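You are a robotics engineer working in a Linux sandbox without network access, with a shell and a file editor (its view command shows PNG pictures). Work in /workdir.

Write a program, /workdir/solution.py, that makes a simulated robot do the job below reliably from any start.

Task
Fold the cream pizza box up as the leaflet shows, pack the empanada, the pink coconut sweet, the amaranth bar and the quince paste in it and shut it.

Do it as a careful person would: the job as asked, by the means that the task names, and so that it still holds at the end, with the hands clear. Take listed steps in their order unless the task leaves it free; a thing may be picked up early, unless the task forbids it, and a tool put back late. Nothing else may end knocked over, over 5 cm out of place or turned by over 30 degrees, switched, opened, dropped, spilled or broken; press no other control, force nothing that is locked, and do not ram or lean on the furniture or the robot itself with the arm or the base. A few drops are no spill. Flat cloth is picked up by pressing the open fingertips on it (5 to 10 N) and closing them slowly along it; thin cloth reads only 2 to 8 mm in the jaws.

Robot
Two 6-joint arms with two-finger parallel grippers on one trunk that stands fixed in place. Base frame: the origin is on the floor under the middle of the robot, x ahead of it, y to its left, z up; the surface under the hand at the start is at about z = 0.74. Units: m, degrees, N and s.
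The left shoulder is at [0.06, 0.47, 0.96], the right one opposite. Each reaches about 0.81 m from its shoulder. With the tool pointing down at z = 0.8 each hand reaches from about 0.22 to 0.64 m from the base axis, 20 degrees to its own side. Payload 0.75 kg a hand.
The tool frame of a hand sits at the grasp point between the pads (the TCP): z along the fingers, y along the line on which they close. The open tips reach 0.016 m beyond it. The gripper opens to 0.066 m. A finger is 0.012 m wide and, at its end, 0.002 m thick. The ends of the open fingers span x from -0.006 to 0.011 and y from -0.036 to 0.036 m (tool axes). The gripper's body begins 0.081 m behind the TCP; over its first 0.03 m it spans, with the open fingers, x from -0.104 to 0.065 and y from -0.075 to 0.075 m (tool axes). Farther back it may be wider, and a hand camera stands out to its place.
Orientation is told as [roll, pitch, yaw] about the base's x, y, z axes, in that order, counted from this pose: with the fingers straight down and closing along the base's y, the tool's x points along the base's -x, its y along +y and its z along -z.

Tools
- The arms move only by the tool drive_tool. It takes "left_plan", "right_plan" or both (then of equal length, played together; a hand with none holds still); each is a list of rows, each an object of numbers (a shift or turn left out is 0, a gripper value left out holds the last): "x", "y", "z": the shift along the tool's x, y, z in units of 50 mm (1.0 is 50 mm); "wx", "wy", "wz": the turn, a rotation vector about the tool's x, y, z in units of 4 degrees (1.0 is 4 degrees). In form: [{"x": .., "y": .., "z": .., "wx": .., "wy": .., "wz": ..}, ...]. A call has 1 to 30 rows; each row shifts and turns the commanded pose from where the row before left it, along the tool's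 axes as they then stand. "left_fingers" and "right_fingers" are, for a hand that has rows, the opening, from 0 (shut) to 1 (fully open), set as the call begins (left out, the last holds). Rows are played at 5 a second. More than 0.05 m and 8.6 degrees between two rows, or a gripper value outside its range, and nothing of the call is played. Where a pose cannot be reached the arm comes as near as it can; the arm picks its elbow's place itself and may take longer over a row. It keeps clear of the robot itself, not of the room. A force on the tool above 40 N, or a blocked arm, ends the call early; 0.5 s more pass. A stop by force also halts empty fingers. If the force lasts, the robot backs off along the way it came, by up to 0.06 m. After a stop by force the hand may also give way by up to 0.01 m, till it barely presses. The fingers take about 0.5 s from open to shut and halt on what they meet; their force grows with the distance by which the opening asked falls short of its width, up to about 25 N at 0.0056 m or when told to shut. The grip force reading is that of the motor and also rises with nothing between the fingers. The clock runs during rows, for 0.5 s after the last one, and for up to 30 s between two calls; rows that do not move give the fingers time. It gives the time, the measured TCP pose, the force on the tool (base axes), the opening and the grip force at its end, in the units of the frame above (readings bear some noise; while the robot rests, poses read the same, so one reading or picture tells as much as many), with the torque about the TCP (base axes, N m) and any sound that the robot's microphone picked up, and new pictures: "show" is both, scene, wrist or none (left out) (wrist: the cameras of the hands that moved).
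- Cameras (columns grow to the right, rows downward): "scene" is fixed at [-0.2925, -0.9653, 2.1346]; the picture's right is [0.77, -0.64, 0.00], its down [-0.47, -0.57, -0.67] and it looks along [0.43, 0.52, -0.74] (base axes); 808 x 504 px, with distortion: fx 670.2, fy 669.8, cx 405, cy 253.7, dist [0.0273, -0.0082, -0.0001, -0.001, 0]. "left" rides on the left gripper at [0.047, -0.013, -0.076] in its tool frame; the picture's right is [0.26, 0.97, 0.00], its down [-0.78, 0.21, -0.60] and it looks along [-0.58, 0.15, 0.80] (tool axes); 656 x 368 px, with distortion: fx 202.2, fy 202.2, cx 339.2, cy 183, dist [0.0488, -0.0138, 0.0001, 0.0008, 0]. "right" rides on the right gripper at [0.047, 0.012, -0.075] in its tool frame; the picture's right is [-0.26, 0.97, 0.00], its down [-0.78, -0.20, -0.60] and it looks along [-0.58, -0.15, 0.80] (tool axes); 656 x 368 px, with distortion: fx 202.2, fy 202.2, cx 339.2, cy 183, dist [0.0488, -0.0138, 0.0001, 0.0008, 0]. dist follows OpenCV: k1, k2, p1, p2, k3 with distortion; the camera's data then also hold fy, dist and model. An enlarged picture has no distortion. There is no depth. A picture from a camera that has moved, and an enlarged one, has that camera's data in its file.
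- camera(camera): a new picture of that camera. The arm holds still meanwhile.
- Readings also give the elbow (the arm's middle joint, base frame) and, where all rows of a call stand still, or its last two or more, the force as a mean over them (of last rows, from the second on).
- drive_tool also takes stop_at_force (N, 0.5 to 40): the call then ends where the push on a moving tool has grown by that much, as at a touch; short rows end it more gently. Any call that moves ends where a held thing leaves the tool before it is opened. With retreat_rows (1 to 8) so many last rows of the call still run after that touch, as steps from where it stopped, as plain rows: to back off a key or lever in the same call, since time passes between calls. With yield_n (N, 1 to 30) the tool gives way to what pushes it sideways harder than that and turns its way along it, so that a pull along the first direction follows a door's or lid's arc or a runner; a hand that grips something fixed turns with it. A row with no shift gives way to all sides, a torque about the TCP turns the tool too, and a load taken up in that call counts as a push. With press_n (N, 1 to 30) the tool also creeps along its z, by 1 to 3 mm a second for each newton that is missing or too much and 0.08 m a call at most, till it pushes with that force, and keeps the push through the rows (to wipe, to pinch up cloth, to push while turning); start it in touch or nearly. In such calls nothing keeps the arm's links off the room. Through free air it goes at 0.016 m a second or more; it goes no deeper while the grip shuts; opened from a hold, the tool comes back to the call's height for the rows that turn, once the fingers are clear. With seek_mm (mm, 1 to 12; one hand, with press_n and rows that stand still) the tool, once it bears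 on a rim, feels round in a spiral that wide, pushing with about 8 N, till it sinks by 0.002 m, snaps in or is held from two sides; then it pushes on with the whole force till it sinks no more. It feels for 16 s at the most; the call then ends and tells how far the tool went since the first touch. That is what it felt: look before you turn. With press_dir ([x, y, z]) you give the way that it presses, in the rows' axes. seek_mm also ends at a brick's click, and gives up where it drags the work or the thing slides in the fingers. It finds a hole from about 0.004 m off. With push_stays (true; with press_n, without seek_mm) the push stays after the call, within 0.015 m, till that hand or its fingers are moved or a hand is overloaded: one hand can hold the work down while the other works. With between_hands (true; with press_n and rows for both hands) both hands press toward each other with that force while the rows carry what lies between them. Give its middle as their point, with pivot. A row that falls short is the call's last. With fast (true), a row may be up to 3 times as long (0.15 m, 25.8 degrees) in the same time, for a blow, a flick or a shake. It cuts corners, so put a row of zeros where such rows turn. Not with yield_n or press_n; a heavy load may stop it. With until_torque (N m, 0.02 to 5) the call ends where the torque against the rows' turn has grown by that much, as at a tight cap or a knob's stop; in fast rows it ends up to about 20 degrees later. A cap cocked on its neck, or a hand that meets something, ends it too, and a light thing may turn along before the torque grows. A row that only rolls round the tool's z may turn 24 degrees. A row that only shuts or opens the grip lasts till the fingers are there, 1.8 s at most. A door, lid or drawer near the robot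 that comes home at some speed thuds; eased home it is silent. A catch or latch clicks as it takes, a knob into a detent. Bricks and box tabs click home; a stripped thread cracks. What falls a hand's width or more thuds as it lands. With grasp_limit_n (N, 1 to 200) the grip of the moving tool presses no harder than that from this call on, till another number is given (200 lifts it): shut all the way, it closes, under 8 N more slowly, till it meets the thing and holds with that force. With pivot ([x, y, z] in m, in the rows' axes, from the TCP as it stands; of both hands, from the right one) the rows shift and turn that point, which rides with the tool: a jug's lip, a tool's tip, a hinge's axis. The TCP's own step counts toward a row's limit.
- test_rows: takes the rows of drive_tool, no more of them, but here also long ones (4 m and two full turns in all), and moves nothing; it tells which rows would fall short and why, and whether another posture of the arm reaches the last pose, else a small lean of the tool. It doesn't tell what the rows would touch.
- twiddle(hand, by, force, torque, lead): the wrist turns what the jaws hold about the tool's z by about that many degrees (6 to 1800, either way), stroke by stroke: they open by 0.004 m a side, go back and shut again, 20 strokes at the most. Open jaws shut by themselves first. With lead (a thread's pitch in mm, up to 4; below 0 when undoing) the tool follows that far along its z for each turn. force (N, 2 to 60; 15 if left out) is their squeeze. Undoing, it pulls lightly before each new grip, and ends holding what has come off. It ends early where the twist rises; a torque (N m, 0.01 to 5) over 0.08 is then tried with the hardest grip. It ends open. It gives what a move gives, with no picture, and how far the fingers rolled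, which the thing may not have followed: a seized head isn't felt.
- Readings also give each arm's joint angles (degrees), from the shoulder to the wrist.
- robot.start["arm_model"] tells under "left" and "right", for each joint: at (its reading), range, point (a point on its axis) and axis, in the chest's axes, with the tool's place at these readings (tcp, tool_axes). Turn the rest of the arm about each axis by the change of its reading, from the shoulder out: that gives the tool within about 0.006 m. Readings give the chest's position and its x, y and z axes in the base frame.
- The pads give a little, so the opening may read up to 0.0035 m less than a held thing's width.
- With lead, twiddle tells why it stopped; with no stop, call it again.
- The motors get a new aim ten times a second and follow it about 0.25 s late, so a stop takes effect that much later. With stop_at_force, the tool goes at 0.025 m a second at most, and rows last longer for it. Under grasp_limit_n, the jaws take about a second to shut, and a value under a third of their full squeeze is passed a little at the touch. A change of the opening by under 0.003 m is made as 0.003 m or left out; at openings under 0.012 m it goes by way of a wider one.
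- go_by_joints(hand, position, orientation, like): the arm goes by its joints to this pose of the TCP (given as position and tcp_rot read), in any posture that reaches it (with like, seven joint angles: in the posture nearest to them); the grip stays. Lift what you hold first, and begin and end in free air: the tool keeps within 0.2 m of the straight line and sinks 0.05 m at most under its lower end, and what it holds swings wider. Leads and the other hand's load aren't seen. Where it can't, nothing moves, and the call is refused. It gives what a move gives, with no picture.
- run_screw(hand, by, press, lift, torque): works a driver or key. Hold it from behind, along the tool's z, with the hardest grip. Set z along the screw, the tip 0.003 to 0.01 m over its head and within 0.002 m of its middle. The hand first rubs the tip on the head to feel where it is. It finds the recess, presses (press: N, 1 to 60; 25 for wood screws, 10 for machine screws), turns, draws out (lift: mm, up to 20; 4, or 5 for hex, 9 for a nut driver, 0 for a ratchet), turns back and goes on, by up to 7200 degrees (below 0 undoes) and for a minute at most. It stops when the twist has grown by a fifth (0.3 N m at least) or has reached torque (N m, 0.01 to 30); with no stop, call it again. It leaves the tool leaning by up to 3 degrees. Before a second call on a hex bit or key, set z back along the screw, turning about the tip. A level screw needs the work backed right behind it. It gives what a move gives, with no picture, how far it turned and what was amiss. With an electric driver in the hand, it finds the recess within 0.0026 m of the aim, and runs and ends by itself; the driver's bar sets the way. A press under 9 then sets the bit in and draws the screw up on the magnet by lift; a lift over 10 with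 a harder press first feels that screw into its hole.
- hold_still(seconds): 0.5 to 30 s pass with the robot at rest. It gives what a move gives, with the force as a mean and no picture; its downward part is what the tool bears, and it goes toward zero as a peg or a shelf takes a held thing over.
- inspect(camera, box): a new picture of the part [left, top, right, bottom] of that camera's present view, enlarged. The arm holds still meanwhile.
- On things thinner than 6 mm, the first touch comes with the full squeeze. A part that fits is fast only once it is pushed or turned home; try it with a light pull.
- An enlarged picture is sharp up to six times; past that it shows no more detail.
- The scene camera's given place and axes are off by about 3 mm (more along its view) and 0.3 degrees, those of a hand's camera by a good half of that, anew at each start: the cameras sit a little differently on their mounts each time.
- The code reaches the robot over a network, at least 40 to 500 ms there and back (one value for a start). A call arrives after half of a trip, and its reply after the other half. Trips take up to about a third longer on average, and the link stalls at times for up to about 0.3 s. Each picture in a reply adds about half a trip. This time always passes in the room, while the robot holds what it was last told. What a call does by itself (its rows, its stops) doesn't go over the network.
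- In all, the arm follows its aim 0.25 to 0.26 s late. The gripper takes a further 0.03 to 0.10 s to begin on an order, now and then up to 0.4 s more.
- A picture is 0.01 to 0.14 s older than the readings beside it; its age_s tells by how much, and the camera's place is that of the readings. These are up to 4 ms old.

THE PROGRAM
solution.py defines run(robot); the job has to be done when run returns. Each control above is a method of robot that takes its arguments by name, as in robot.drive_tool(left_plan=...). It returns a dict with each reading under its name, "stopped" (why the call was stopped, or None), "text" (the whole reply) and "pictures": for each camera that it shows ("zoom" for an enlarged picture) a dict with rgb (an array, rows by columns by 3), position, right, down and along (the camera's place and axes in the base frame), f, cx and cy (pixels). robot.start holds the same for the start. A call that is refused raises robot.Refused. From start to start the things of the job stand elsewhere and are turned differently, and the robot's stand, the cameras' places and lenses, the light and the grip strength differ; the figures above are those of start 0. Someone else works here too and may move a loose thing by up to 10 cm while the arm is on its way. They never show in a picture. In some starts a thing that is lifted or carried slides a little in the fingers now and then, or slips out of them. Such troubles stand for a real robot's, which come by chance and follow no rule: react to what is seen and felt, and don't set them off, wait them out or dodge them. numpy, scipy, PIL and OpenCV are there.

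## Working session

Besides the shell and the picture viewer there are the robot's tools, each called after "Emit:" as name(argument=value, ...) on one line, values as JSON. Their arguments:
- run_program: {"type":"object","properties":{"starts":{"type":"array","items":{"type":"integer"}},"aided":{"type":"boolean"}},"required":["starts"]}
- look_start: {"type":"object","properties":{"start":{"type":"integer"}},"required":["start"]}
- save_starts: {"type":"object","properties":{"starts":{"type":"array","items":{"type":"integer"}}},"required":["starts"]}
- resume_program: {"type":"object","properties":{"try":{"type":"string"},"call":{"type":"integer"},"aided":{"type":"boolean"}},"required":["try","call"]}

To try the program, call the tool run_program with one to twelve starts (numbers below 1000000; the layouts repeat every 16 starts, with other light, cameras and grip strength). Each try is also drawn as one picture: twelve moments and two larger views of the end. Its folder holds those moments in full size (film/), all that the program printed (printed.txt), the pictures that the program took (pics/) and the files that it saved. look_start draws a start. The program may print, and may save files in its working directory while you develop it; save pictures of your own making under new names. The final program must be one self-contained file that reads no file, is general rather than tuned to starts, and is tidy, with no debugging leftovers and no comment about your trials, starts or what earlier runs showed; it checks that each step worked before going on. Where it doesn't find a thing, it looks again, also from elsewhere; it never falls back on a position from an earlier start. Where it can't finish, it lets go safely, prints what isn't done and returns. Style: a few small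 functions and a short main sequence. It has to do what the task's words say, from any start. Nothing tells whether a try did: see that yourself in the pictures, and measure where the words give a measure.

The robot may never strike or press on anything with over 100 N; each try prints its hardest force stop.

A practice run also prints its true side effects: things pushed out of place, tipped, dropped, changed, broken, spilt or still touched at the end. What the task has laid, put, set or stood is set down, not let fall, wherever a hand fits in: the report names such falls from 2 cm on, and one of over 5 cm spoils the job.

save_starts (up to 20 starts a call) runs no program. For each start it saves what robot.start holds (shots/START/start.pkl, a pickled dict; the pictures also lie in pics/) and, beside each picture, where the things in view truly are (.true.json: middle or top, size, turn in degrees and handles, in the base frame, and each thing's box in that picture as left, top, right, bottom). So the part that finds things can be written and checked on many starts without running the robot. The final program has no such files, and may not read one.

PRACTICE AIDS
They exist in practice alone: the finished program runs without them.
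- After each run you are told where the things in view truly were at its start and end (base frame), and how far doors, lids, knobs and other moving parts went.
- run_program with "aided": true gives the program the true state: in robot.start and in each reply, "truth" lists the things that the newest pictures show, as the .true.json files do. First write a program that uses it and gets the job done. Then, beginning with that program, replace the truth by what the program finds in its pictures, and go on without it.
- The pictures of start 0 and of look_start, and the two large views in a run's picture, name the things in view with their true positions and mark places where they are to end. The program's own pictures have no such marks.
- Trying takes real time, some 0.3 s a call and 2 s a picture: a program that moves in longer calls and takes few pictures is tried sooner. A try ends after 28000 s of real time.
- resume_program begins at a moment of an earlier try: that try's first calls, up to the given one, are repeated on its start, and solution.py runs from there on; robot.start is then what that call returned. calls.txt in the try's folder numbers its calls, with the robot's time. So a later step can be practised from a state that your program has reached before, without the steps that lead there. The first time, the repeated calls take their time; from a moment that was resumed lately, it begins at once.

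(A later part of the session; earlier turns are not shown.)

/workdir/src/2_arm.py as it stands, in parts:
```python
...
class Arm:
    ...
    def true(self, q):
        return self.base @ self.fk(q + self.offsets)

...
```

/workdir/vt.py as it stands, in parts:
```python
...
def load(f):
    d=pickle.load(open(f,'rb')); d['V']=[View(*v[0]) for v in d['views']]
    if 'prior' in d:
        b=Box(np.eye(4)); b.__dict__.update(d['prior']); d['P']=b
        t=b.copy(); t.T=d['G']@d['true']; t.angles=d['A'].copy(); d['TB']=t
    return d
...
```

```bash
cd /workdir; cat src/5_look.py src/8_main.py src/dev.py
```

```text
# ---------------------------------------------------------------- looking

# Postures for calibration, as arguments of post(): spread so that every joint's error shows.
STANCES = {
    'left': [(390, 20, 140, 135, 35, 90), (370, 180, 140, 45, 40, 60), (400, 190, 110, 45, 40, 30),
             (300, 320, 80, 90, 40, 30), (370, 120, 110, -135, 35, 30), (370, 230, 80, 135, 15, -30),
             (410, 250, 80, 0, 35, -60), (420, 290, 140, 90, 40, -90), (300, 140, 80, -90, 40, -90)],
    'right': [(360, 90, 140, -90, 40, -90), (360, -40, 80, -45, 40, 0), (390, -200, 110, -90, 40, 30),
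              (340, -20, 80, 135, 15, 30), (420, 10, 110, -135, 35, 60), (430, 70, 80, -90, 40, 60),
              (360, 0, 140, -45, 40, 60), (300, -60, 80, 0, 25, 90), (430, -60, 80, 180, 35, 90)]}


def post(T, u, v, z, toward, lean, look=None):
    """Tool pose with the middle between the tips at (u, v, z) of T, the wrist leaning toward one bearing
    and the camera looking toward another, by default the same."""
    R = turn(Z, toward) @ turn(Y, lean) @ turn(Z, 0 if look is None else look - toward) @ DOWN
    return T @ pose(np.array([u, v, z + 6 * np.sin(np.radians(lean))]) - R @ TIP, R)


def park(arm):
    """Move a hand out of the other's way, with its camera on the working place."""
    arm.travel(post(on_table(320, 20 + 330 * arm.side), 0, 0, 190, 90 * arm.side, 22, -55 * arm.side))


def sight(arm, box, anywhere):
    """The joints, the camera in the tool's frame, and the flat blank in the camera's with its spread."""
    view, seen = arm.view(), box.copy()
    seen.search(view, *((240, 180) if anywhere else (60, 12)))
    seen.track([view], [8, 8, 8, 3, 3, 3])
    fit = seen.track([view], [3, 3, 3, 1, 1, 1])
    if fit.found < 0.6 or np.trace(fit.spread[:3, :3]) > 8:
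        return None
    if anywhere:
        box.adopt(seen)
    return arm.q, inv(arm.fk(arm.q)) @ view.read, inv(view.T) @ seen.T, fit.spread


def calibrate(arm, box, play):
    """Find the arm's joint offsets, its base and its camera's seat from pictures of the flat blank,
    whose place is known to within play."""
    sights = []
    for stance in STANCES[arm.hand]:
        arm.travel(post(on_table(0, 0), *stance), 100, grip=66)
        sights += filter(None, [sight(arm, box, not sights and play > 5)])
    require(len(sights) >= 7, f'the {arm.hand} camera does not make out the blank')
    shoulder, start = pose(arm.pivots[1]), box.T
    doubts = np.r_[[3] * 6, 5, 5, 5, 0.35, 0.35, 0.35, 1.5, 1.5, 1.5, 0.2, 0.2, 0.2, play, play, play / 4]
    floor = np.diag([0.25, 0.25, 0.25, 0.07, 0.07, 0.07]) ** 2

    def misfit(x):
        arm.offsets, arm.base, arm.mount = x[:6], shoulder @ twist(x[6:12]) @ inv(shoulder), twist(x[12:18])
        box.T = start @ pose([x[18], x[19], 0], turn(Z, x[20]))
        errors = [np.linalg.solve(np.linalg.cholesky(spread + floor),
                                  untwist(inv(arm.true(q) @ camera @ arm.mount @ blank) @ box.T))
                  for q, camera, blank, spread in sights]
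        return np.concatenate(errors + [x / doubts])

    errors = misfit(least_squares(misfit, np.zeros(len(doubts)), x_scale=doubts, loss='soft_l1').x)
    errors = np.sqrt((errors[:-len(doubts)].reshape(-1, 6) ** 2).mean(1))
    require(np.sort(errors)[-2] < 3, f'the pictures of the {arm.hand} camera do not agree')


def look(arm, box):
    """Bring the belief about the box up to date with both hand cameras; tell whether it was found."""
    def fitted(start, shift, blurs=(1, 0.4, 0.1), cost=0):
        seen = start.copy()
        fit = seen.track(views, [shift, shift, 0.8, 0.2, 0.2, shift / 3], blurs)
        return fit.score - cost, fit, seen

    views, prior = [arm.view(), arm.other.view()], box.copy()
    prior.doubts = np.hypot(box.doubts, box.slacks)
    best = lambda results: max(results, key=lambda result: result[0])
    score, fit, seen = best([fitted(prior, 2.5), fitted(prior, 8, cost=2)])
    for i in np.flatnonzero((box.doubts >= 6) & (box.slacks > 0) & (fit.support < 0.35)):
        results, start = [(score, fit, seen)], seen.copy()
        start.doubts = prior.doubts.copy()
        for start.angles[i] in range(0, 170, 18):
            start.doubts[i] = 7
            results.append(fitted(start, 2, (1, 0.2), cost=4))
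        score, fit, seen = best(results)
    LAST[:] = [fit]
    if fit.found > 0.35:
        box.adopt(seen)
    return fit.found > 0.35


LAST = []
def find(arm, box):
    """Look for the box from high up, from several places."""
    for x, y, toward, lean, looking in ((350, 120, 120, 15, -20), (330, 200, 90, 25, -60), (300, 50, 160, 20, 30)):
        arm.travel(post(on_table(x, 20 + y * arm.side), 0, 0, 240, toward * arm.side, lean, looking * arm.side), 240)
        seen = box.copy()
        seen.search(arm.view(), 160, 45)
        if look(arm, seen):
            return box.adopt(seen)
    raise Mishap('the box cannot be found')


def approach(arm, box, goal, height=110, **options):
    """Go to goal() from above, having seen from there that the box is still in its place."""
    for _ in range(3):
        T = goal()
        arm.travel(up(T, max(TABLE + height - T[2, 3], 0)), height, **options)
        require(look(arm, box), 'the box is not where it was')
        if gap(T, goal())[0] < 15:
            return arm.move(goal())
    raise Mishap('the box does not keep its place')


def inspect(arm, box, height=110):
    """Rise and see what has come of the work."""
    arm.move(up(arm.goal, max(TABLE + height - arm.goal[2, 3], 0)))
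    require(look(arm, box), 'the box is not where it was')


# ---------------------------------------------------------------- the steps

SIDES_PLACE, FRONT_PLACE, LID_PLACE = on_table(400, 125), on_table(388, 45), on_table(395, -45)


def bend(box, name, least, action, tries=3):
    """Work on a panel until it is seen to stand at the least angle; action is told how often it has failed."""
    for failures in range(tries):
        if box[name] >= least:
            return
        action(failures)
    require(box[name] >= least, f'the {name} does not stay folded')


def calibrate_arms(left, right, box):
    park(right)
    calibrate(left, box, 30)
    bring(left, box, SIDES_PLACE, 40)
    park(left)
    calibrate(right, box, 0.7)


def fold_sides(left, right, box):
    bring(left, box, SIDES_PLACE, 40)
    park(right)
    bend(box, 'right side', 8, lambda _: crimp(left, box, 'right side', 1, 55))
    bend(box, 'left side', 8, lambda _: crimp(left, box, 'left side', -1, 30))
    left.travel(post(box.T, -20, 130, 100, 90, 10, -90))
    hold(right, box, -65, 22)
    bend(box, 'left side', 74, lambda again: sweep(left, box, 'left side', -1, 139 + 4 * again, 25, 58, 8, 8))
    bend(box, 'right side', 74, lambda again: sweep(left, box, 'right side', 1, 139 + 4 * again, 25, 58, 15, -10))
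    for wall in ('left', 'right'):
        bend(box, f'{wall} back ear', 50, lambda _: turn_ear(left, box, wall, 135, 38))


def fold_front_ears(left, right, box):
    bring(left, box, FRONT_PLACE, 42)
    hold(left, box, 42, 15)
    bend(box, 'inner wall', 22, lambda _: crimp(right, box, 'inner wall', -1, most=38, pitch=12), 6)
    for wall in ('left', 'right'):
        bend(box, f'{wall} front ear', 68, lambda again: turn_ear(right, box, wall, 135 + 5 * again, 42))
        nudge(right, box, wall)


def fold_front(left, right, box):
    bring(left, box, FRONT_PLACE, 42)
    hold(left, box, 42, 24, 24)
    bend(box, 'inner wall', 68, lambda _: curl_front(right, box))
    roll_front(right, box)
    press_front(left, right, box)
    for wall in ('left', 'right'):
        bend(box, f'{wall} back ear', 82, lambda again: pinch_ear(left, box, wall, 150 + 5 * again))
    right.move(right.T, grip=40, rest=2)
    right.move(pose(-15 * box.T[:3, 1]) @ up(right.goal, 60))


def fold_lid_panels(left, right, box):
    bring(left, box, LID_PLACE, 15)
    park(right)
    bend(box, 'right wing', 8, lambda _: crimp(left, box, 'right wing', 1, 240))
    bend(box, 'flap', 8, lambda _: crimp(left, box, 'flap', 1))
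    bend(box, 'left wing', 8, lambda _: crimp(left, box, 'left wing', -1, 240))
    left.travel(post(box.T, 0, 300, 100, 90, 10))
    hold(right, box, 146, 22, lean=33)
    bend(box, 'left wing', 89, lambda again: sweep(left, box, 'left wing', 1, 155 + 5 * again, 5, 258, 8, 4))
    bend(box, 'right wing', 89, lambda again: sweep(left, box, 'right wing', -1, 155 + 5 * again, 5, 258, 15, -15))
    bend(box, 'flap', 48, lambda again: sweep(left, box, 'flap', 1, 104 + 5 * again, 10))
    left.travel(post(box.T, 0, 300, 100, 90, 10))


def open_lid(left, right, box):
    bring(right, box, LID_PLACE, -10, lean=28)
    hold(right, box, 10, 15, lean=28)
    bend(box, 'back wall', 14, lambda _: lift_lid(left, box))
    bend(box, 'back wall', 35, lambda _: prop_lid(left, box))
    inspect(right, box)


def shut(left, right, box):
    bring(right, box, LID_PLACE, -10, lean=28)
    swing_lid(left, right, box)
    tuck_lid(left, right, box)
    right.wait(10)
    inspect(right, box)


STEPS = [(calibrate_arms, 'finding the blank'), (fold_sides, 'the side walls and back ears'),
         (fold_front_ears, 'the front ears'), (fold_front, 'the front wall'),
         (fold_lid_panels, 'the wings and the flap'), (open_lid, 'the back wall'), (shut, 'shutting the lid')]


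def run(robot):
    left, right = Arm(robot, 'left'), Arm(robot, 'right')
    left.other, right.other = right, left
    box = Box(on_table(430, 100))
    for step, _ in STEPS:
        step(left, right, box)


# ================================================================ development hooks
import os, pickle, sys, time
np.set_printoptions(precision=1, suppress=True, linewidth=250)
LOG = open('log.txt', 'a')
def log(*a): print(*a, file=LOG, flush=True)
SH = dict(zip(NAMES, '- FW WT IW BW LID LF SL FL BL WL SR FR BR WR'.split()))
D = dict(truth={}, fresh=set(), G=None, n=0, time=0, T=None, said=np.zeros(len(NAMES)))
RESCUE, STOP = True, None
def tname(n): return 'cream pizza box ' + {'flap': 'lid flap', 'left wing': 'left lid wing', 'right wing': 'right lid wing'}.get(n, n)
def where(skip=('look', 'approach', 'inspect', 'bend', '<lambda>', 'run', 'call', 'play', 'move', 'travel', 'send', 'dump', 'note')):
    f, out = sys._getframe(1), []
    while f:
        c = f.f_code.co_name
        if f.f_code.co_filename == where.__code__.co_filename and c not in skip and not c.startswith('dev_'):
            k = f.f_locals.get('name', f.f_locals.get('wall', '')) if len(out) == 0 else ''
            out.append(c + (':' + SH.get(k, k)[:4] if isinstance(k, str) and k else ''))
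        f = f.f_back
    return out[0] if out else ''
class Spy:
    def __init__(s, robot): s.robot, s.start, s.Refused = robot, robot.start, robot.Refused; s.note(robot.start)
    def note(s, r):
        D['time'] = r.get('time', D['time'])
        T = {t['name']: t for t in r.get('truth', [])}
        D['truth'].update(T); D['fresh'] |= set(T)
        if 'cream pizza box' in T:
            b = T['cream pizza box']; yaw = np.radians(b['yaw'])
            A, B = [(0, 0)], [b['centre'][:2]]
            for n, p in {'left side': (-81.5, 0), 'right side': (81.5, 0), 'front wall': (0, -86.5), 'back wall': (0, 86.7)}.items():
                if tname(n) in T: A.append(p); B.append(T[tname(n)]['pivot'][:2])
            A, B = np.array(A), 1000 * np.array(B); a, c = A - A.mean(0), B - B.mean(0)
            if len(A) > 2: yaw = np.clip(np.arctan2((a[:, 0] * c[:, 1] - a[:, 1] * c[:, 0]).sum(), (a * c).sum()), yaw - .0087, yaw + .0087)
            R = turn(Z, np.degrees(yaw)); D['T'] = pose(np.r_[B.mean(0) - R[:2, :2] @ A.mean(0), TABLE], R)
        if r.get('stopped'): log('  STOP', where(), r['stopped'][:70])
        for l in r.get('text', '').split('\n'):
            if 'heard' in l or 'short' in l: log('  TEXT', where(), l[:160])
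    def __getattr__(s, n):
        def dev_call(**k):
            try: r = getattr(s.robot, n)(**k)
            except s.Refused as e: log('  REFUSED', where(), str(e)[:200]); raise
            s.note(r); return r
        return dev_call
def true_angles(): return np.array([D['truth'].get(tname(n), {}).get('now', 0.) for n in NAMES])
def said(every=False):
    A = true_angles(); s = ' '.join('%s%d' % (SH[n], round(a)) for n, a, o in zip(NAMES, A, D['said']) if abs(a - o) > 2.5 or every and abs(a) > 2)
    D['said'] = np.where(np.abs(A - D['said']) > 2.5, A, D['said']); return s
view0 = Arm.view
def dev_view(arm):
    p = arm.robot.camera(camera=arm.hand)['pictures'][arm.hand]; C = arm.T @ inv(arm.fk(arm.q))
    v = View(p, arm.gains, C, arm.mount); D.setdefault('views', []).append(((p, arm.gains, C, arm.mount), arm.hand, arm.q, arm.width)); return v
Arm.view = dev_view
def dump(kind, **k):
    os.makedirs('data', exist_ok=True); D['n'] += 1
    pickle.dump(dict(k, views=D['views'], true=D['T'], G=D['G'], A=true_angles(), fresh=np.array([tname(n) in D['fresh'] for n in NAMES]), truth=D['truth'], tag=where()), open('data/%03d_%s.pkl' % (D['n'], kind), 'wb'))
look0 = look
def dev_look(arm, box, *a, **k):
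    D['views'], D['fresh'] = [], set(); prior = box.copy()
    ok = look0(arm, box, *a, **k)
    dump('look', prior=prior.__dict__, args=(a, k))
    if D['T'] is None: log(D['n'], where(), ok); return ok
    T, A = D['G'] @ D['T'], true_angles(); fresh = np.array([tname(n) in D['fresh'] for n in NAMES])
    e, da = untwist(inv(T) @ box.T)[[0, 1, 5]], (box.angles - A) * fresh
    bad = not ok or np.abs(e / [3, 3, 1.7]).max() > 1 or np.abs(da).max() > 6
    moved = untwist(inv(prior.T) @ T)[[0, 1, 5]]; s = said()
    if bad or s or np.abs(moved / [5, 5, 2.5]).max() > 1:
        log(D['n'], where(), s, *(['moved %s' % moved.round().astype(int)] if np.abs(moved / [5, 5, 2.5]).max() > 1 else []),
            *(['| OFF' if ok else '| LOST', e.round().astype(int), *['%s%+d' % (SH[n], d) for n, d in zip(NAMES, da) if abs(d) > 6]] if bad else []))
    if RESCUE and bad:
        box.T, box.angles, box.doubts = T, np.where(fresh, A, box.angles), np.where(fresh, np.minimum(box.doubts, 2), box.doubts); return True
    return ok
look = dev_look
calibrate0 = calibrate
def dev_calibrate(arm, box, play):
    D['views'] = []; before = box.T
    try: calibrate0(arm, box, play)
    finally:
        dump('cal', before=before, play=play, start={k: v for k, v in arm.robot.start.items() if k != 'truth'})
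        if D['T'] is not None and play > 5: D['G'] = box.T @ inv(D['T'])
        log('cal', arm.hand, arm.offsets, untwist(arm.mount), *([untwist(inv(D['T']) @ box.T)[[0, 1, 5]]] if D['T'] is not None else []))
calibrate = dev_calibrate
def zoom(robot, box, half=130):
    c = D['scene']; v = apply(box.T, [0, 0, 20]) / 1000 - c['position']; z = v @ c['along']
    u, w, h = c['cx'] + c['f'] * (v @ c['right']) / z, c['cy'] + c['f'] * (v @ c['down']) / z, c['f'] * half / 1000 / z
    robot.inspect(camera='scene', box=[int(max(0, u - h * 1.6)), int(max(0, w - h)), int(min(808, u + h * 1.6)), int(min(504, w + h))])
def mark(name, left, right, box):
    left.robot.camera(camera='scene'); r = left.robot.hold_still(seconds=0.5)
    log('MARK', name, r['time'], *([D['T'][:2, 3].round(), round(heading(D['T'])), said(True)] if D['T'] is not None else []), time.strftime('%M:%S'))
    state = dict(name=name, arms=[{k: v for k, v in a.__dict__.items() if k not in ('robot', 'other')} for a in (left, right)], box=box.__dict__, D={k: v for k, v in D.items() if k != 'views'})
    pickle.dump(state, open('/workdir/tmp/marks/%.1f_%.4f.pkl' % (r['time'], r['left_position'][0]), 'wb'))
def resumed(robot):
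    s = robot.start
    off = lambda f: abs(float(f.split('_')[0]) - s['time']) + 1000 * abs(float(f.split('_')[1][:-4]) - s['left_position'][0])
    f = min(os.listdir('/workdir/tmp/marks'), key=off); assert off(f) < 1.5, f
    m = pickle.load(open('/workdir/tmp/marks/' + f, 'rb')); D.update(m['D'])
    left, right, box = Arm.__new__(Arm), Arm.__new__(Arm), Box(np.eye(4)); box.__dict__.update(m['box'])
    for a, b, d in zip((left, right), (right, left), m['arms']): a.__dict__.update(d, robot=robot, other=b)
    return left, right, box, m['name']
def run(robot):
    robot = Spy(robot); names = [s.__name__ for s, _ in STEPS]; first = 0
    if robot.start['time'] > 0:
        left, right, box, name = resumed(robot); first = names.index(name) + 1
    else:
        left, right = Arm(robot, 'left'), Arm(robot, 'right'); left.other, right.other = right, left
        box = Box(on_table(430, 100)); D['scene'] = {k: v for k, v in robot.start['pictures']['scene'].items() if k != 'rgb'}
    for step, _ in STEPS[first:]:
        try: step(left, right, box)
        except Mishap as e:
            import traceback
            zoom(robot, box); robot.camera(camera='scene')
            log('MISHAP', e, '<'.join('%s:%d' % (f.name, f.lineno) for f in traceback.extract_tb(e.__traceback__)[:0:-1] if f.name not in ('require', '<lambda>')), said(True)); return
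        mark(step.__name__, left, right, box)
        if step.__name__ == STOP: break
    zoom(robot, box)
```

```bash
cd /workdir; cat src/6_fold.py
```

```text
# ---------------------------------------------------------------- ways of bending card

PAD_SLOPE = 4.7


def crease(box, name, v=None):
    """Frame on the table under a panel's crease, with x pointing outward over the flat panel."""
    _, point, out, _ = PANELS[name]
    return box.T @ pose([point[0], point[1] if v is None else v, 0], turn(Z, out))


def length(name):
    _, point, out, outline = PANELS[name]
    return 48.4 if name == 'inner wall' else ((np.array(outline) - point) @ cs(out)).max()


def face(r, angle):
    """The point (x, z) on the outer face of a raised panel, r from its crease."""
    return r * cs(angle) + 1.5 * cs(angle - 90) + [0, 1.5]


def finger(H, x, z, lean, side, half, pitch=0, y=0):
    """Tool pose with one fingertip at (x, y, z) of the crease frame H: the outer one if half, which is half
    the opening, is positive. The wrist leans outward; side is 1 for the tool's y to point outward."""
    R = turn(Y, lean) @ turn(X, pitch) @ turn(Z, -90 * side) @ DOWN
    return H @ pose(np.array([x, y, z]) - R @ (TIP + [0, side * half, 0]), R)


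def sprung_back(angle):
    return 0.62 * (angle - 11)


def hold(arm, box, v, force, opening=60, lean=25, z=3):
    """Press both fingertips on the box's middle line."""
    at = lambda above: post(box.T, 0, v, z + above, 90 * arm.side, lean)
    approach(arm, box, lambda: at(10), 120, grip=opening, limit=200)
    arm.move([at(4), at(0)], step=3)
    arm.move(at(0), push=-force * Z)


def bring(arm, box, place, v, opening=60, lean=25):
    """Slide the box to a place under the pressed fingertips, if it is not there."""
    def off():
        return (gap(box.T, place) / [12, 4]).max() > 1

    for _ in range(4):
        if not off():
            return
        park(arm.other)
        hold(arm, box, v, 12, opening, lean)
        grasp, start = inv(box.T) @ arm.goal, box.T
        arm.move([blend(start, place, share) @ grasp for share in np.linspace(0, 1, 6)[1:]], step=10, rate=2, push=-12 * Z)
        box.T = place
        inspect(arm, box)
    require(not off(), 'the box does not slide to its working place')


def crimp(arm, box, name, side, v=None, most=40, pitch=0):
    """Give a low panel a bend with one hand: the inner finger holds the card down, the outer one brings it up."""
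    start, size = np.clip(box[name], 0, 50), length(name)
    edge, roll = face(size, start), np.interp(start, [0, 6, 35, 55], [-2.4, -2, 0, 17])
    anchor = np.array([max(edge[0] - (61 - (edge[1] - 3) * cs(roll)[1]) / cs(roll)[0], -45), 3.0])
    on_pad = max((edge - anchor) @ cs(roll + 90), 0)

    def jaws(angle):
        """The roll and the opening that keep the panel's edge at the same place on the pad."""
        d = face(size, angle) - anchor
        roll = bearing(d) - np.degrees(np.arcsin(on_pad / np.linalg.norm(d)))
        return roll, d @ cs(roll) - on_pad * np.tan(np.radians(PAD_SLOPE))

    def at(roll, opening, above=0):
        z = 3 + above + 2 * max(cs(roll)[1], 0) + 6 * abs(cs(pitch)[1])
        return finger(crease(box, name, v), anchor[0], z, -roll, side, -opening / 2, pitch)

    end = start
    while end < (36 if start < 4 else 80) and jaws(end + 2)[0] < most:
        end += 2
    push, squeeze = -(22 if start < 15 else 19) * Z, np.interp(on_pad, [4, 15], [14, 6])
    approach(arm, box, lambda: at(roll, 66, edge[1] + 10), 100, grip=66, limit=10)
    arm.move([at(roll, 66, 10), at(roll, 66, 4), at(roll, 66)], step=6)
    arm.move(at(roll, 66), push=push)
    for angle in np.linspace(start, end, int(np.ceil((end - start) / 18)) + 1):
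        roll, opening = jaws(angle)
        arm.move(at(roll, opening - 2), rate=4, push=push, grip=opening - squeeze, rest=5 * (angle == start))
    if end > 40:
        arm.wait(2)
    rest = max(sprung_back(end), start)
    for angle in np.linspace(end, rest + 6, int(np.ceil((end - rest) / 26)) + 1)[1:]:
        roll, opening = jaws(angle)
        arm.move(at(roll, opening - 1), rate=4, push=-8 * Z, grip=opening - 1)
    arm.move(at(roll, opening, 4), grip=opening + 3, rest=1)
    opening = min(opening + 10, 66)
    free = at(roll, opening, 5) @ pose([0, 0, -on_pad - 12])
    arm.move([at(roll, opening, 5), free, up(free, 30)], step=12, grip=opening)
    box.expect(name, rest, 7)
    inspect(arm, box, 100)


def sweep(arm, box, name, side, end, seconds, v=None, lean=15, pitch=0):
    """Bring a raised panel over with the pad of the outer finger, while the other hand holds the box."""
    def tip(angle):
        return face(length(name), angle) - np.interp(angle, [12, 25, 50], [9, 12, 8]) * cs(max(angle, 90 - lean - PAD_SLOPE))

    at = lambda p: finger(crease(box, name, v), *p, lean, side, 22.5, pitch)
    first = lambda: np.maximum(tip(box[name]), [-99, 2.5])
    approach(arm, box, lambda: at(first() + [9, 25]), grip=45)
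    arm.move([at(first() + [8, 1]), at(first())], step=6)
    angles = np.arange(min(box[name] + 5, end - 15), end - 14, 5)
    arm.move([at(tip(angle)) for angle in angles], step=10)
    aim = angles[-1]
    for _ in range(5):
        reached = lambda: bearing(apply(inv(crease(box, name, v)), arm.tip(side))[::2] - [0, 1.5]) + 2
        box.expect(name, reached(), 6)
        look(arm, box)
        if reached() > end - 2:
            break
        aim = min(aim + 0.7 * (end - reached()), end + 25)
        arm.move(at(tip(aim)), step=3)
    arm.wait(seconds)
    back = 0.55 * end - 5
    arm.move([at(tip(angle)) for angle in np.linspace(aim, back, 8)[1:]] + [at(tip(back) + [6, 25])], step=10)
    box.expect(name, sprung_back(end) + 3, 8)
    inspect(arm, box)


def turn_ear(arm, box, wall, end, r):
    """Sweep an ear inward with the tip of the outer finger, low down so that its side wall stays upright.
    The left hand does the back ears and the right hand the front ones."""
    su, sv = (-1 if wall == 'left' else 1), arm.side
    side, ear = f'{wall} side', f'{wall} {"back" if sv > 0 else "front"} ear'

    def at(angle, out=0, z=7):
        c, s = cs(angle)
        return post(box.T, su * (62.5 - r * s + 2 * c + out), sv * (89.2 + r * c + 2 * s), z, sv * 90, 20)

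    splay = lambda: (r + 12) * max(-cs(box[ear])[1], 0)
    out = lambda: 47 * cs(box[side])[0] + splay() + 9
    approach(arm, box, lambda: at(0, out(), 60), grip=40)
    arm.move([at(0, out(), 25), at(0, 8 + splay())], step=12)
    arm.move([at(angle) for angle in np.linspace(0, end, 19)], step=10)
    arm.wait(4)
    arm.move([at(angle) for angle in np.linspace(end, 60, 6)[1:]] + [at(55, 0, 65)], step=12)
    box.expect(ear, 70, 12)
    box.expect(side, doubt=4)
    inspect(arm, box)


def nudge(arm, box, wall):
    """Push a side wall in until its ears stand on the floor of the box."""
    at = lambda out, z: post(box.T, (-1 if wall == 'left' else 1) * (63 + out), -52, z, -90, 20)
    approach(arm, box, lambda: at(22, 65), 90, grip=40)
    arm.move([at(22, 38), at(-7, 38)], step=8, rest=2)
    arm.move([at(16, 38), at(16, 70)], step=12)
    box.expect(f'{wall} side', doubt=4)


def pinch_ear(arm, box, wall, end):
    """Straddle a side wall and squeeze its back ear against it."""
    su, ear = (-1 if wall == 'left' else 1), f'{wall} back ear'

    def at(angle, opening=46, back=0, z=8):
        c, s = cs(angle)
        return post(box.T, su * (81.5 - 36 * s + 1.5 * c + opening / 2), 89.2 + 36 * c + 1.5 * s + back, z, 90, 20)

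    approach(arm, box, lambda: at(box[ear], 46, 22, 62), 100, grip=46, limit=8)
    arm.move([at(box[ear], 46, 14, 30), at(box[ear], 46, 9)], step=12)
    arm.move([at(angle) for angle in np.linspace(box[ear], 115, 7)], step=10)
    for angle in (128, 142, end):
        opening = 1.5 + cs(angle) @ [-1.5, 36]
        arm.move(at(angle, opening), step=4, grip=opening - 2, rest=1)
    arm.wait(4)
    arm.move([at(angle) for angle in np.linspace(end - 15, 75, 6)] + [at(75, 46, 10, 65)], step=12, grip=46)
    box.expect(ear, sprung_back(end), 9)
    inspect(arm, box, 100)


def curl_front(arm, box):
    """Give the front wall a first bend, then curl the inner wall back over it."""
    def tip(angle):
        wall = np.interp(angle, [30, 70, 105, 130], [16, 26, 26, 14])
        top = wall + np.interp(angle, [25, 60], [2, 11])
        edge = 49.1 * cs(wall) + 6.8 * cs(top) + face(48.4, top + angle)
        return edge - 15 * cs(max(top + angle, 78 - PAD_SLOPE))

    at = lambda p, lean=12: finger(crease(box, 'front wall'), *p, lean, -1, 20)
    approach(arm, box, lambda: at((114, 30), 33), grip=40, limit=200)
    start = box['inner wall']
    arm.move([at((110, 2.5), 33), at((66, 2.5), 33)], step=8)
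    arm.move([at(face(66, angle), 33) for angle in range(8, 41, 8)], step=8, rest=5)
    arm.move([at(face(68, 14), 33), at(tip(start) + [4, -3])], step=8)
    arm.move([at(tip(angle)) for angle in np.arange(start + 5, 151, 5)], step=8)
    arm.wait(15)
    arm.move([at(tip(angle)) for angle in np.linspace(150, 90, 6)[1:]] + [at((75, 55)), at((85, 75))], step=10)
    box.expect('front wall', 11, 5)
    box.expect('wall top', 0, 2)
    box.expect('inner wall', 85, 12)
    inspect(arm, box, 120)


def roll_front(arm, box):
    """Raise the front wall, then pinch the inner wall down behind the ears. The hand keeps its hold."""
    def tip(angle):
        return face(56, angle) - np.interp(angle, [12, 25, 50, 80], [7, 12, 12, 13]) * cs(max(angle, 55))

    H = lambda: crease(box, 'front wall')
    at = lambda p, lean, y=52, opening=66: finger(H(), *p, lean, -1, opening / 2, 0, y)
    first = lambda: np.maximum(tip(box['front wall']), [0, 2])
    approach(arm, box, lambda: at(first() + [36, 40], 30, 0), 120, grip=66, limit=12)
    inward = -H()[:3, 0]
    arm.move([at(first() + [16, 0], 30, 0), at(first(), 30, 0)], step=6)
    arm.move([at(tip(angle), 30, 0) for angle in np.linspace(box['front wall'], 84, 18)[1:]], step=8, push=0.7 * inward)
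    arm.wait(10)
    arm.move([at(tip(65), 30, 0), at(face(44, 42), 38, 0), at(face(44, 42), 38), at(face(31, 42), 40)], step=8)
    arm.move([at(face(31, angle), 40) for angle in (55, 68, 80)], step=6, push=inward)
    spot, lag = face(31, 83), np.zeros(2)
    for lean, squeeze in ((38, 6), (32, 7), (26, 7), (20, 8), (14, 9), (8, 10), (3, 12), (-2, 12)):
        lag = np.clip(lag + 0.5 * (spot - apply(inv(H()), arm.tip(-1))[::2]), -6, 6)
        arm.move(at(spot + lag, lean, opening=min(arm.width - 4, 42)), step=4, rate=2, grip=0, limit=squeeze, push=-3 * Z, rest=2)
    for lean, z, squeeze in ((0, 24, 12), (0, 18, 12), (0, 16, 200), (-4, 14, 200)):
        arm.move(at((1.5 + lag[0] / 2, z), lean, opening=arm.width), grip=0, limit=squeeze, push=-12 * Z, rest=3)
    box.expect('front wall', 88, 3)
    box.expect('wall top', 58, 8)
    box.expect('inner wall', 121, 8)


def press_front(left, right, box):
    """Press on the wall top until the tabs click into their slots, while the right hand pinches the wall."""
    at = lambda z, u=-66, v=-82: post(box.T, u, v, z, 155, 34, 55)
    left.move(up(left.goal, 70))
    approach(left, box, lambda: at(75, -70, 20), 90, grip=0, limit=200)
    left.move(at(62), step=15)
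    left.move(at(53), step=4)
    for force in (12, 22, 28, 33, 37, 41, 45):
        if not clicked(left):
            left.move(at(50), push=-force * Z, rest=2)
        if not clicked(left) and force in (12, 33):
            right.move(right.goal, grip=0, limit=10 if force < 30 else 16, push=-(14 if force < 30 else 24) * Z, rest=2)
    left.move([at(58), at(64, -70, -40), at(80, -70, 20)], step=12)
    require(clicked(left), 'the tabs of the inner wall are not in their slots')
    right.move(right.goal, grip=0, limit=200, push=-8 * Z)
    for name, angle in (('front wall', 90), ('wall top', 77), ('inner wall', 102), ('left side', 89), ('right side', 89),
                        ('left front ear', 90), ('right front ear', 90)):
        box.expect(name, angle, 0.5)


def clicked(arm):
    return 'click' in arm.heard + arm.other.heard


def on_lid(wall, lid, r, out=1.5):
    """The point (v, z) that is r along the lid from its crease and out from its outer face."""
    return [86.7, 1.5] + 48.9 * cs(wall) + r * cs(wall + lid) + out * cs(wall + lid - 90)


def lift_lid(arm, box, end=62):
    """Pinch the lid's flap and lift it until the back wall keeps a bend."""
    def at(wall, r=15, out=1):
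        angle = wall + box['flap'] + np.interp(wall, [0, end], [2, -4])
        return finger(box.T @ pose(R=turn(Z, 90)), *(on_lid(wall, 0, 163.4 + out, 0) + r * cs(angle)), 90 - angle, 1, 0)

    start = max(box['back wall'], 0)
    approach(arm, box, lambda: at(start, 55, 0), grip=36, limit=200)
    arm.move(at(start, 15, 0), step=12)
    arm.move(at(start, 15, 0), grip=0, rest=3)
    arm.move([at(wall) for wall in np.arange(start + 2, end + 1, 2)], step=15)
    arm.wait(5)
    arm.move([at(wall) for wall in np.linspace(end, 26, 8)[1:]], step=15)
    arm.move(at(26), grip=40, rest=1)
    arm.move(at(26, 65))
    box.expect('back wall', 21, 4)
    box.expect('lid', 1, 2)
    box.expect('flap', doubt=3)
    inspect(arm, box)


def behind_lid(box, u, wall, lid=0, r=None):
    """Tool pose with the shut fingers on the outside of the lid."""
    lean = np.interp(wall, [50, 90], [43, 35])
    r = r or np.interp(wall + lid, [60, 90, 120], [141, 110, 80])
    v, z = on_lid(wall, lid, r, 1.5 + (163.4 - r) * np.tan(np.radians(max(104 - lean - wall, 0))))
    return post(box.T, u, v + 6 * cs(lean)[0], z - 12 * cs(lean)[1], 90, lean)


def raise_lid(arm, box, u):
    """Reach under the half-raised lid and stand it and the back wall up."""
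    start = lambda: box['back wall'] + 0.7 * box['lid'] + 4
    away = lambda v, z: pose(box.T[:3, :3] @ [0, v, z]) @ behind_lid(box, u, start() - 3)
    approach(arm, box, lambda: away(60, 20), 210, grip=0, limit=200)
    arm.move([away(40, 0), away(0, 0)], step=12)
    arm.move([behind_lid(box, u, wall) for wall in np.arange(start(), 91, 2)], step=15)


def prop_lid(arm, box):
    """Bend the back wall so far that the lid stays half open."""
    raise_lid(arm, box, 0)
    arm.move([behind_lid(box, 0, 90, lid, 110) for lid in range(3, 22, 3)], step=15)
    arm.wait(15)
    path = [behind_lid(box, 0, wall) for wall in range(90, 47, -6)]
    arm.move(path + [pose(40 * box.T[:3, 1]) @ path[-1]], step=15)
    box.expect('back wall', 43, 5)
    box.expect('lid', 6, 4)
    inspect(arm, box, 210)


def swing_lid(left, right, box):
    """Bring the lid over until its flap hangs above the front wall."""
    hold(right, box, -82, 15, lean=38, z=50)
    raise_lid(left, box, 20)
    left.move([behind_lid(box, 20, 90, lid) for lid in range(3, 64, 3)], step=15)
    right.move([right.T @ pose([0, 0, -20]), pose(-60 * box.T[:3, 1]) @ right.T @ pose([0, 0, -30])])
    left.move([behind_lid(box, 20, 90, lid) for lid in (66, 69)], step=15)
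    box.expect('back wall', 90, 1.5)
    box.expect('lid', 66, 3)


def tuck_lid(left, right, box):
    """Straddle the lid's front corner, squeeze the flap in behind the front wall and press the lid home."""
    def corner(lid, fold, above=0, opening=None, shift=0):
        """The pose and the opening with one tip on the lid and the other on the face of the flap."""
        top = on_lid(90, lid, 128.4, 1.5 + above)
        d = top - (on_lid(90, lid, 163.4, 0) + 27 * cs(90 + lid + fold) + 1.5 * cs(lid + fold))
        opening = opening or np.linalg.norm(d)
        return finger(box.T @ pose(R=turn(Z, -90)), -top[0] - shift, top[1] + 1, bearing(d), -1, -opening / 2), opening

    behind = lambda v, z: post(box.T, 0, v + 5.4, z, 90, 25)
    along = lambda T, point: apply(inv(box.T) @ T, point)[1]
    approach(right, box, lambda: corner(68, box['flap'] + 28, 14, 66)[0], 180, grip=66, limit=200)
    flap, shift = box['flap'], 0
    right.move(corner(72, flap + 20, 0, 66)[0], step=5)
    left.move([up(left.goal, 20), behind(110, 75), behind(102, 22)], grip=60)
    left.move(behind(87.5, 22), step=4)
    right.move(corner(72, flap - 12, 0, 66)[0], step=5)
    for fold in [*np.linspace(flap, 108, 6), 108, 108]:
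        T, opening = corner(72, fold, shift=shift)
        right.move(T, step=4, grip=opening, rest=1)
        slid = max(along(left.T, TIP + 6 * X) - 88.2, 0)
        shift += 0.7 * (along(corner(72, fold)[0], TIP) + slid - along(right.T, TIP))
    right.move(corner(80, 103, shift=shift)[0], step=4, rest=1)
    right.move(corner(80, 72, 0, 52, shift / 2)[0], step=4, grip=52)
    right.move(corner(81, 72, 0, 66)[0], step=4, grip=66)
    right.move(corner(91, 62, 0, 66)[0], step=4, push=-6 * Z, rest=2)
    left.move([behind(105, 22), behind(120, 120)])
    right.move(up(right.T, 120), step=12)
    box.expect('back wall', 88, 3)
    box.expect('lid', 92, 4)
    box.expect('flap', 86, 4)
```

```bash
cd /workdir; ls; ls runs | tail -8; ls shots/3 shots/3/pics; python3 - <<'E'
import json
for s in range(16):
    t=json.load(open(f'shots/{s}/pics/000_scene.true.json')) if False else None
import glob
f=sorted(glob.glob('shots/3/pics/*scene*.true.json'))[0]
t=json.load(open(f))
for x in (t if isinstance(t,list) else t.get('things',t)):
    if 'pizza box ' not in x['name']: print(x)
E
cat vt.py dry.py
```

```text
__pycache__
at.sh
b.sh
dev
dry.py
ev.py
geo.py
lg.sh
mk.sh
mont.py
ov.py
pics
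rect.py
runs
shots
solution.py
src
start0
tmp
vt.py
049_start1
050_start1
051_start1
052_start1
053_start1
054_start1
055_start1
056_start1
shots/3:
pics
start.pkl

shots/3/pics:
000_left.json
000_left.png
000_left.true.json
000_right.json
000_right.png
000_right.true.json
000_scene.json
000_scene.png
000_scene.true.json
{'name': 'cream pizza box', 'centre': [0.431, 0.072, 0.741], 'size': [0.163, 0.173, 0.003], 'yaw': 29.0, 'tilt': 0, 'foot_top_z': [0.74, 0.743], 'box': [374, 284, 495, 337]}
{'name': 'empanada', 'centre': [0.427, -0.345, 0.759], 'size': [0.079, 0.037, 0.02], 'yaw': -157.0, 'tilt': 0, 'foot_top_z': [0.749, 0.769], 'box': [497, 215, 538, 230]}
{'name': 'pink coconut sweet', 'centre': [0.387, -0.268, 0.759], 'size': [0.046, 0.046, 0.021], 'yaw': 113.0, 'tilt': 0, 'foot_top_z': [0.749, 0.77], 'box': [513, 229, 538, 244]}
{'name': 'amaranth bar', 'centre': [0.482, -0.228, 0.758], 'size': [0.07, 0.036, 0.019], 'yaw': -161.0, 'tilt': 0, 'foot_top_z': [0.749, 0.768], 'box': [452, 226, 490, 242]}
{'name': 'quince paste', 'centre': [0.521, -0.303, 0.758], 'size': [0.05, 0.036, 0.019], 'yaw': -153.0, 'tilt': 0, 'foot_top_z': [0.749, 0.768], 'box': [454, 214, 480, 228]}
{'name': 'sweets board', 'centre': [0.454, -0.285, 0.744], 'size': [0.17, 0.2, 0.009], 'yaw': 113.0, 'tilt': 0, 'foot_top_z': [0.74, 0.749], 'box': [444, 219, 552, 253]}
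"""Offline helpers for the tracker."""
import pickle,sys,time,glob,json
for f in sorted(glob.glob('/workdir/src/[1-5]_*.py')): exec(compile(open(f).read(),f,'exec'))
np.set_printoptions(precision=1,suppress=True,linewidth=200)
def tname(n): return 'cream pizza box '+{'flap':'lid flap','left wing':'left lid wing','right wing':'right lid wing'}.get(n,n)
SH=dict(zip(NAMES,'- FW WT IW BW LID LF SL FL BL WL SR FR BR WR'.split()))
def overlay(view,box,s=2):
    im=cv2.resize(view.rgb.clip(0,255).astype(np.uint8)[...,::-1],None,fx=s,fy=s,interpolation=cv2.INTER_CUBIC).copy()
    m=cv2.resize(view.clear,None,fx=s,fy=s)<0.5; im[m]=im[m]//2+np.array([50,0,0],np.uint8)
    panel,mid,half,across,kind=box.outline(view.T[:3,3])
    ok=apply(inv(view.T),mid)[:,2]>25
    for a,b,k in zip(view.project(mid-0.4*half)[ok],view.project(mid+0.4*half)[ok],kind[ok]):
        if np.abs(a).max()<2000: cv2.line(im,tuple(np.round(((a+.5)*s-.5)*16).astype(int)),tuple(np.round(((b+.5)*s-.5)*16).astype(int)),{1:(0,255,0),0:(0,0,255),-1:(255,255,0)}[k],1,cv2.LINE_AA,4)
    return im
def sheet(ims,cols,out='/workdir/tmp/a.png'):
    while len(ims)%cols: ims.append(np.zeros_like(ims[0]))
    cv2.imwrite(out,np.vstack([np.hstack(ims[r:r+cols]) for r in range(0,len(ims),cols)]))
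class FakeArm:
    def __init__(s,v,o=None): s.v=v; s.other=o
    def view(s): return s.v
def load(f):
    d=pickle.load(open(f,'rb')); d['V']=[View(*v[0]) for v in d['views']]
    if 'prior' in d:
        b=Box(np.eye(4)); b.__dict__.update(d['prior']); d['P']=b
        t=b.copy(); t.T=d['G']@d['true']; t.angles=d['A'].copy(); d['TB']=t
    return d
def relook(d,box=None):
    b=(box or d['P']).copy(); a=FakeArm(d['V'][0],FakeArm(d['V'][min(1,len(d['V'])-1)])); ok=look(a,b,*d['args'][0],**d['args'][1]); return ok,b
"""Offline: run the steps with arms that follow perfectly; report reach and clearances per function."""
import sys, pickle, glob, numpy as np
from scipy.spatial import cKDTree
for f in sorted(glob.glob('/workdir/src/[1-8]_*.py')): exec(compile(open(f).read(),f,'exec'))
def block(x,y,z,s=9): return np.stack(np.meshgrid(*[np.linspace(a,b,max(2,int(abs(b-a)/s)+1)) for a,b in (x,y,z)]),-1).reshape(-1,3)
def cloud(w,hand):
    F=[[x,s*y,16-d] for s in (1,-1) for d in np.arange(0,88,6.) for x in np.linspace(-3-.37*d,9+.25*d,4) for y in (w/2+.08*min(d,60),w/2+min(2+.42*d,26))]
    c=-13 if hand=='left' else 12
    return np.array(F),np.vstack([block((-18,18),(-76,76),(-72,-97)),block((-28,28),(-30,30),(-97,-165)),block((25,66),(c-22,c+22),(-72,-112)),block((-105,-68),(-22,22),(-95,-135)),block((-68,-28),(-15,15),(-115,-135))])
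LIM={'low':45,'-xmax':-590,'platf':20,'limit':4,'j5':20,'apart':36,'-reach':-565,'card':10}
stats={}
def place():
    f=sys._getframe(); st=[]
    while f:
        if '/src/' in f.f_code.co_filename and '2_arm' not in f.f_code.co_filename and f.f_code.co_name not in('<lambda>','bend','approach','inspect','run'): st.append(f'{f.f_code.co_name}:{f.f_lineno}')
        f=f.f_back
    return '<'.join(st)
def note(k,v,x=''):
    if v<LIM[k.split()[-1]]:
        d=stats.setdefault(place(),{})
        if v<d.get(k,(9e9,))[0]: d[k]=(v,x)
GRID=np.stack([*np.meshgrid(np.arange(-135,136,7.),np.arange(-195,341,7.)),np.full((77,39),1.5)],-1).reshape(-1,3); GP=panel_at(GRID)
def check(a,q):
    C=[]
    for b,qq in ((a,q),(a.other,a.other.q)):
        T=b.true(qq); F,B=cloud(b.width,b.hand); _,p,_=b.chain(qq)
        C.append((apply(T,np.vstack([F,B])),np.vstack([np.linspace(p[2],p[4],25),np.linspace(p[4],apply(T,[0,0,-150]),5)]),apply(T,B),p))
    h=a.hand[0]; P,_,Bw,p=C[0]
    note(h+' low',Bw[:,2].min()-740); note(h+' -xmax',-(P[:,0]-np.maximum(P[:,2]-740,0)*.3).max()) if P[P[:,0].argmax(),1]>-230 else 0
    note(h+' platf',np.hypot(np.maximum(Bw[:,0]-185,0),np.maximum(Bw[:,2]-840,0)).min())
    note(h+' limit',np.minimum(q-a.low,a.high-q).min(),' q%s'%q.astype(int)); note(h+' j5',abs(q[4])); note(h+' -reach',-np.linalg.norm(p[4]-p[1]))
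    if BOX:
        fr=BOX[0].frames(); W=np.vstack([apply(fr[i],GRID[GP==i]) for i in range(15)]); note(h+' card',cKDTree(W).query(Bw)[0].min())
    for i,j,m in ((0,0,0),(1,0,35),(0,1,35),(1,1,70)): note('apart',cKDTree(C[0][i]).query(C[1][j])[0].min()-m)
lead0=Arm.lead
def lead(a,q,push): a.__dict__.setdefault('todo',[]).append(q); return lead0(a,q,push)
def play(a,commands,options):
    if a.hand+'_fingers' in options: a.width=options[a.hand+'_fingers']*66
    for q in a.todo: check(a,q)
    N[0]+=1; N[1]+=len(commands); a.todo=[]; a.q=a.aim; a.sent=commands[-1]
N=[0,0,0]; BOX=[]
def send(a,T): a.sent=T
Arm.lead,Arm.play,Arm.send,Arm.wait=lead,play,send,lambda a,s:None
def look(arm,box,*a,**k): N[2]+=1; return True
def clicked(a): return True
def calibrate(arm,box,play,c0=calibrate):
    try: c0(arm,box,play)
    except Mishap as e:
        if 'reach' in str(e): raise
def sight(*a): return None
class Stub: start=pickle.load(open('/workdir/shots/1/start.pkl','rb'))
if __name__=='__main__':
    left,right=Arm(Stub,'left'),Arm(Stub,'right'); left.other,right.other=right,left
    box=Box(on_table(*map(float,sys.argv[1:4])) if len(sys.argv)>3 else on_table(430,63,1)); BOX.append(box)
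    try:
        for step,_ in STEPS:
            if step.__name__!='pack': step(left,right,box)
    finally:
        for k,d in stats.items(): print(k,'; '.join(f'{n}={v:.0f}{w}' for n,(v,w) in d.items()))
        print('moves, rows, looks',N)
```

View /workdir/runs/054_start1/pics/414_right.png

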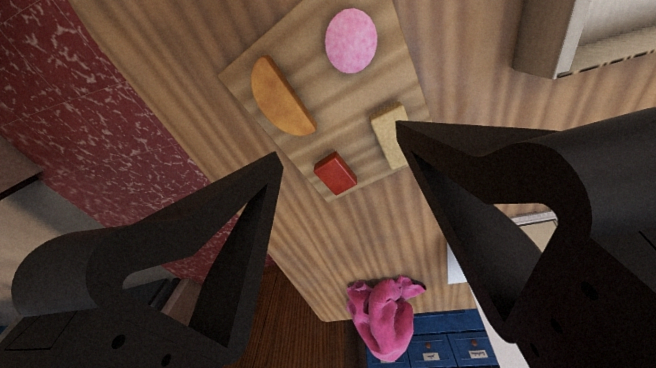

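```bash
cd /workdir; cat mont.py; python3 mont.py tmp/a.png 4 480 $(for i in $(seq 0 15); do echo shots/$i/pics/000_right.png; done) && echo ok
```

```text
import sys, cv2, numpy as np
def mont(files, out, cols=2, w=None):
    ims=[cv2.imread(f) for f in files]
    if w is None: w=ims[0].shape[1]
    ims=[cv2.resize(i,(w,int(i.shape[0]*w/i.shape[1])),interpolation=cv2.INTER_AREA if i.shape[1]>w else cv2.INTER_CUBIC) for i in ims]
    h=max(i.shape[0] for i in ims)
    ims=[np.vstack([i,np.zeros((h-i.shape[0],w,3),np.uint8)]) for i in ims]
    for i,f in zip(ims,files): cv2.putText(i,f.split('/')[-1],(3,14),0,0.45,(0,255,255),1)
    while len(ims)%cols: ims.append(np.zeros_like(ims[0]))
    cv2.imwrite(out,np.vstack([np.hstack(ims[r:r+cols]) for r in range(0,len(ims),cols)]))
if __name__=='__main__':
    mont(sys.argv[4:],sys.argv[1],int(sys.argv[2]),int(sys.argv[3]) or None)
ok
```

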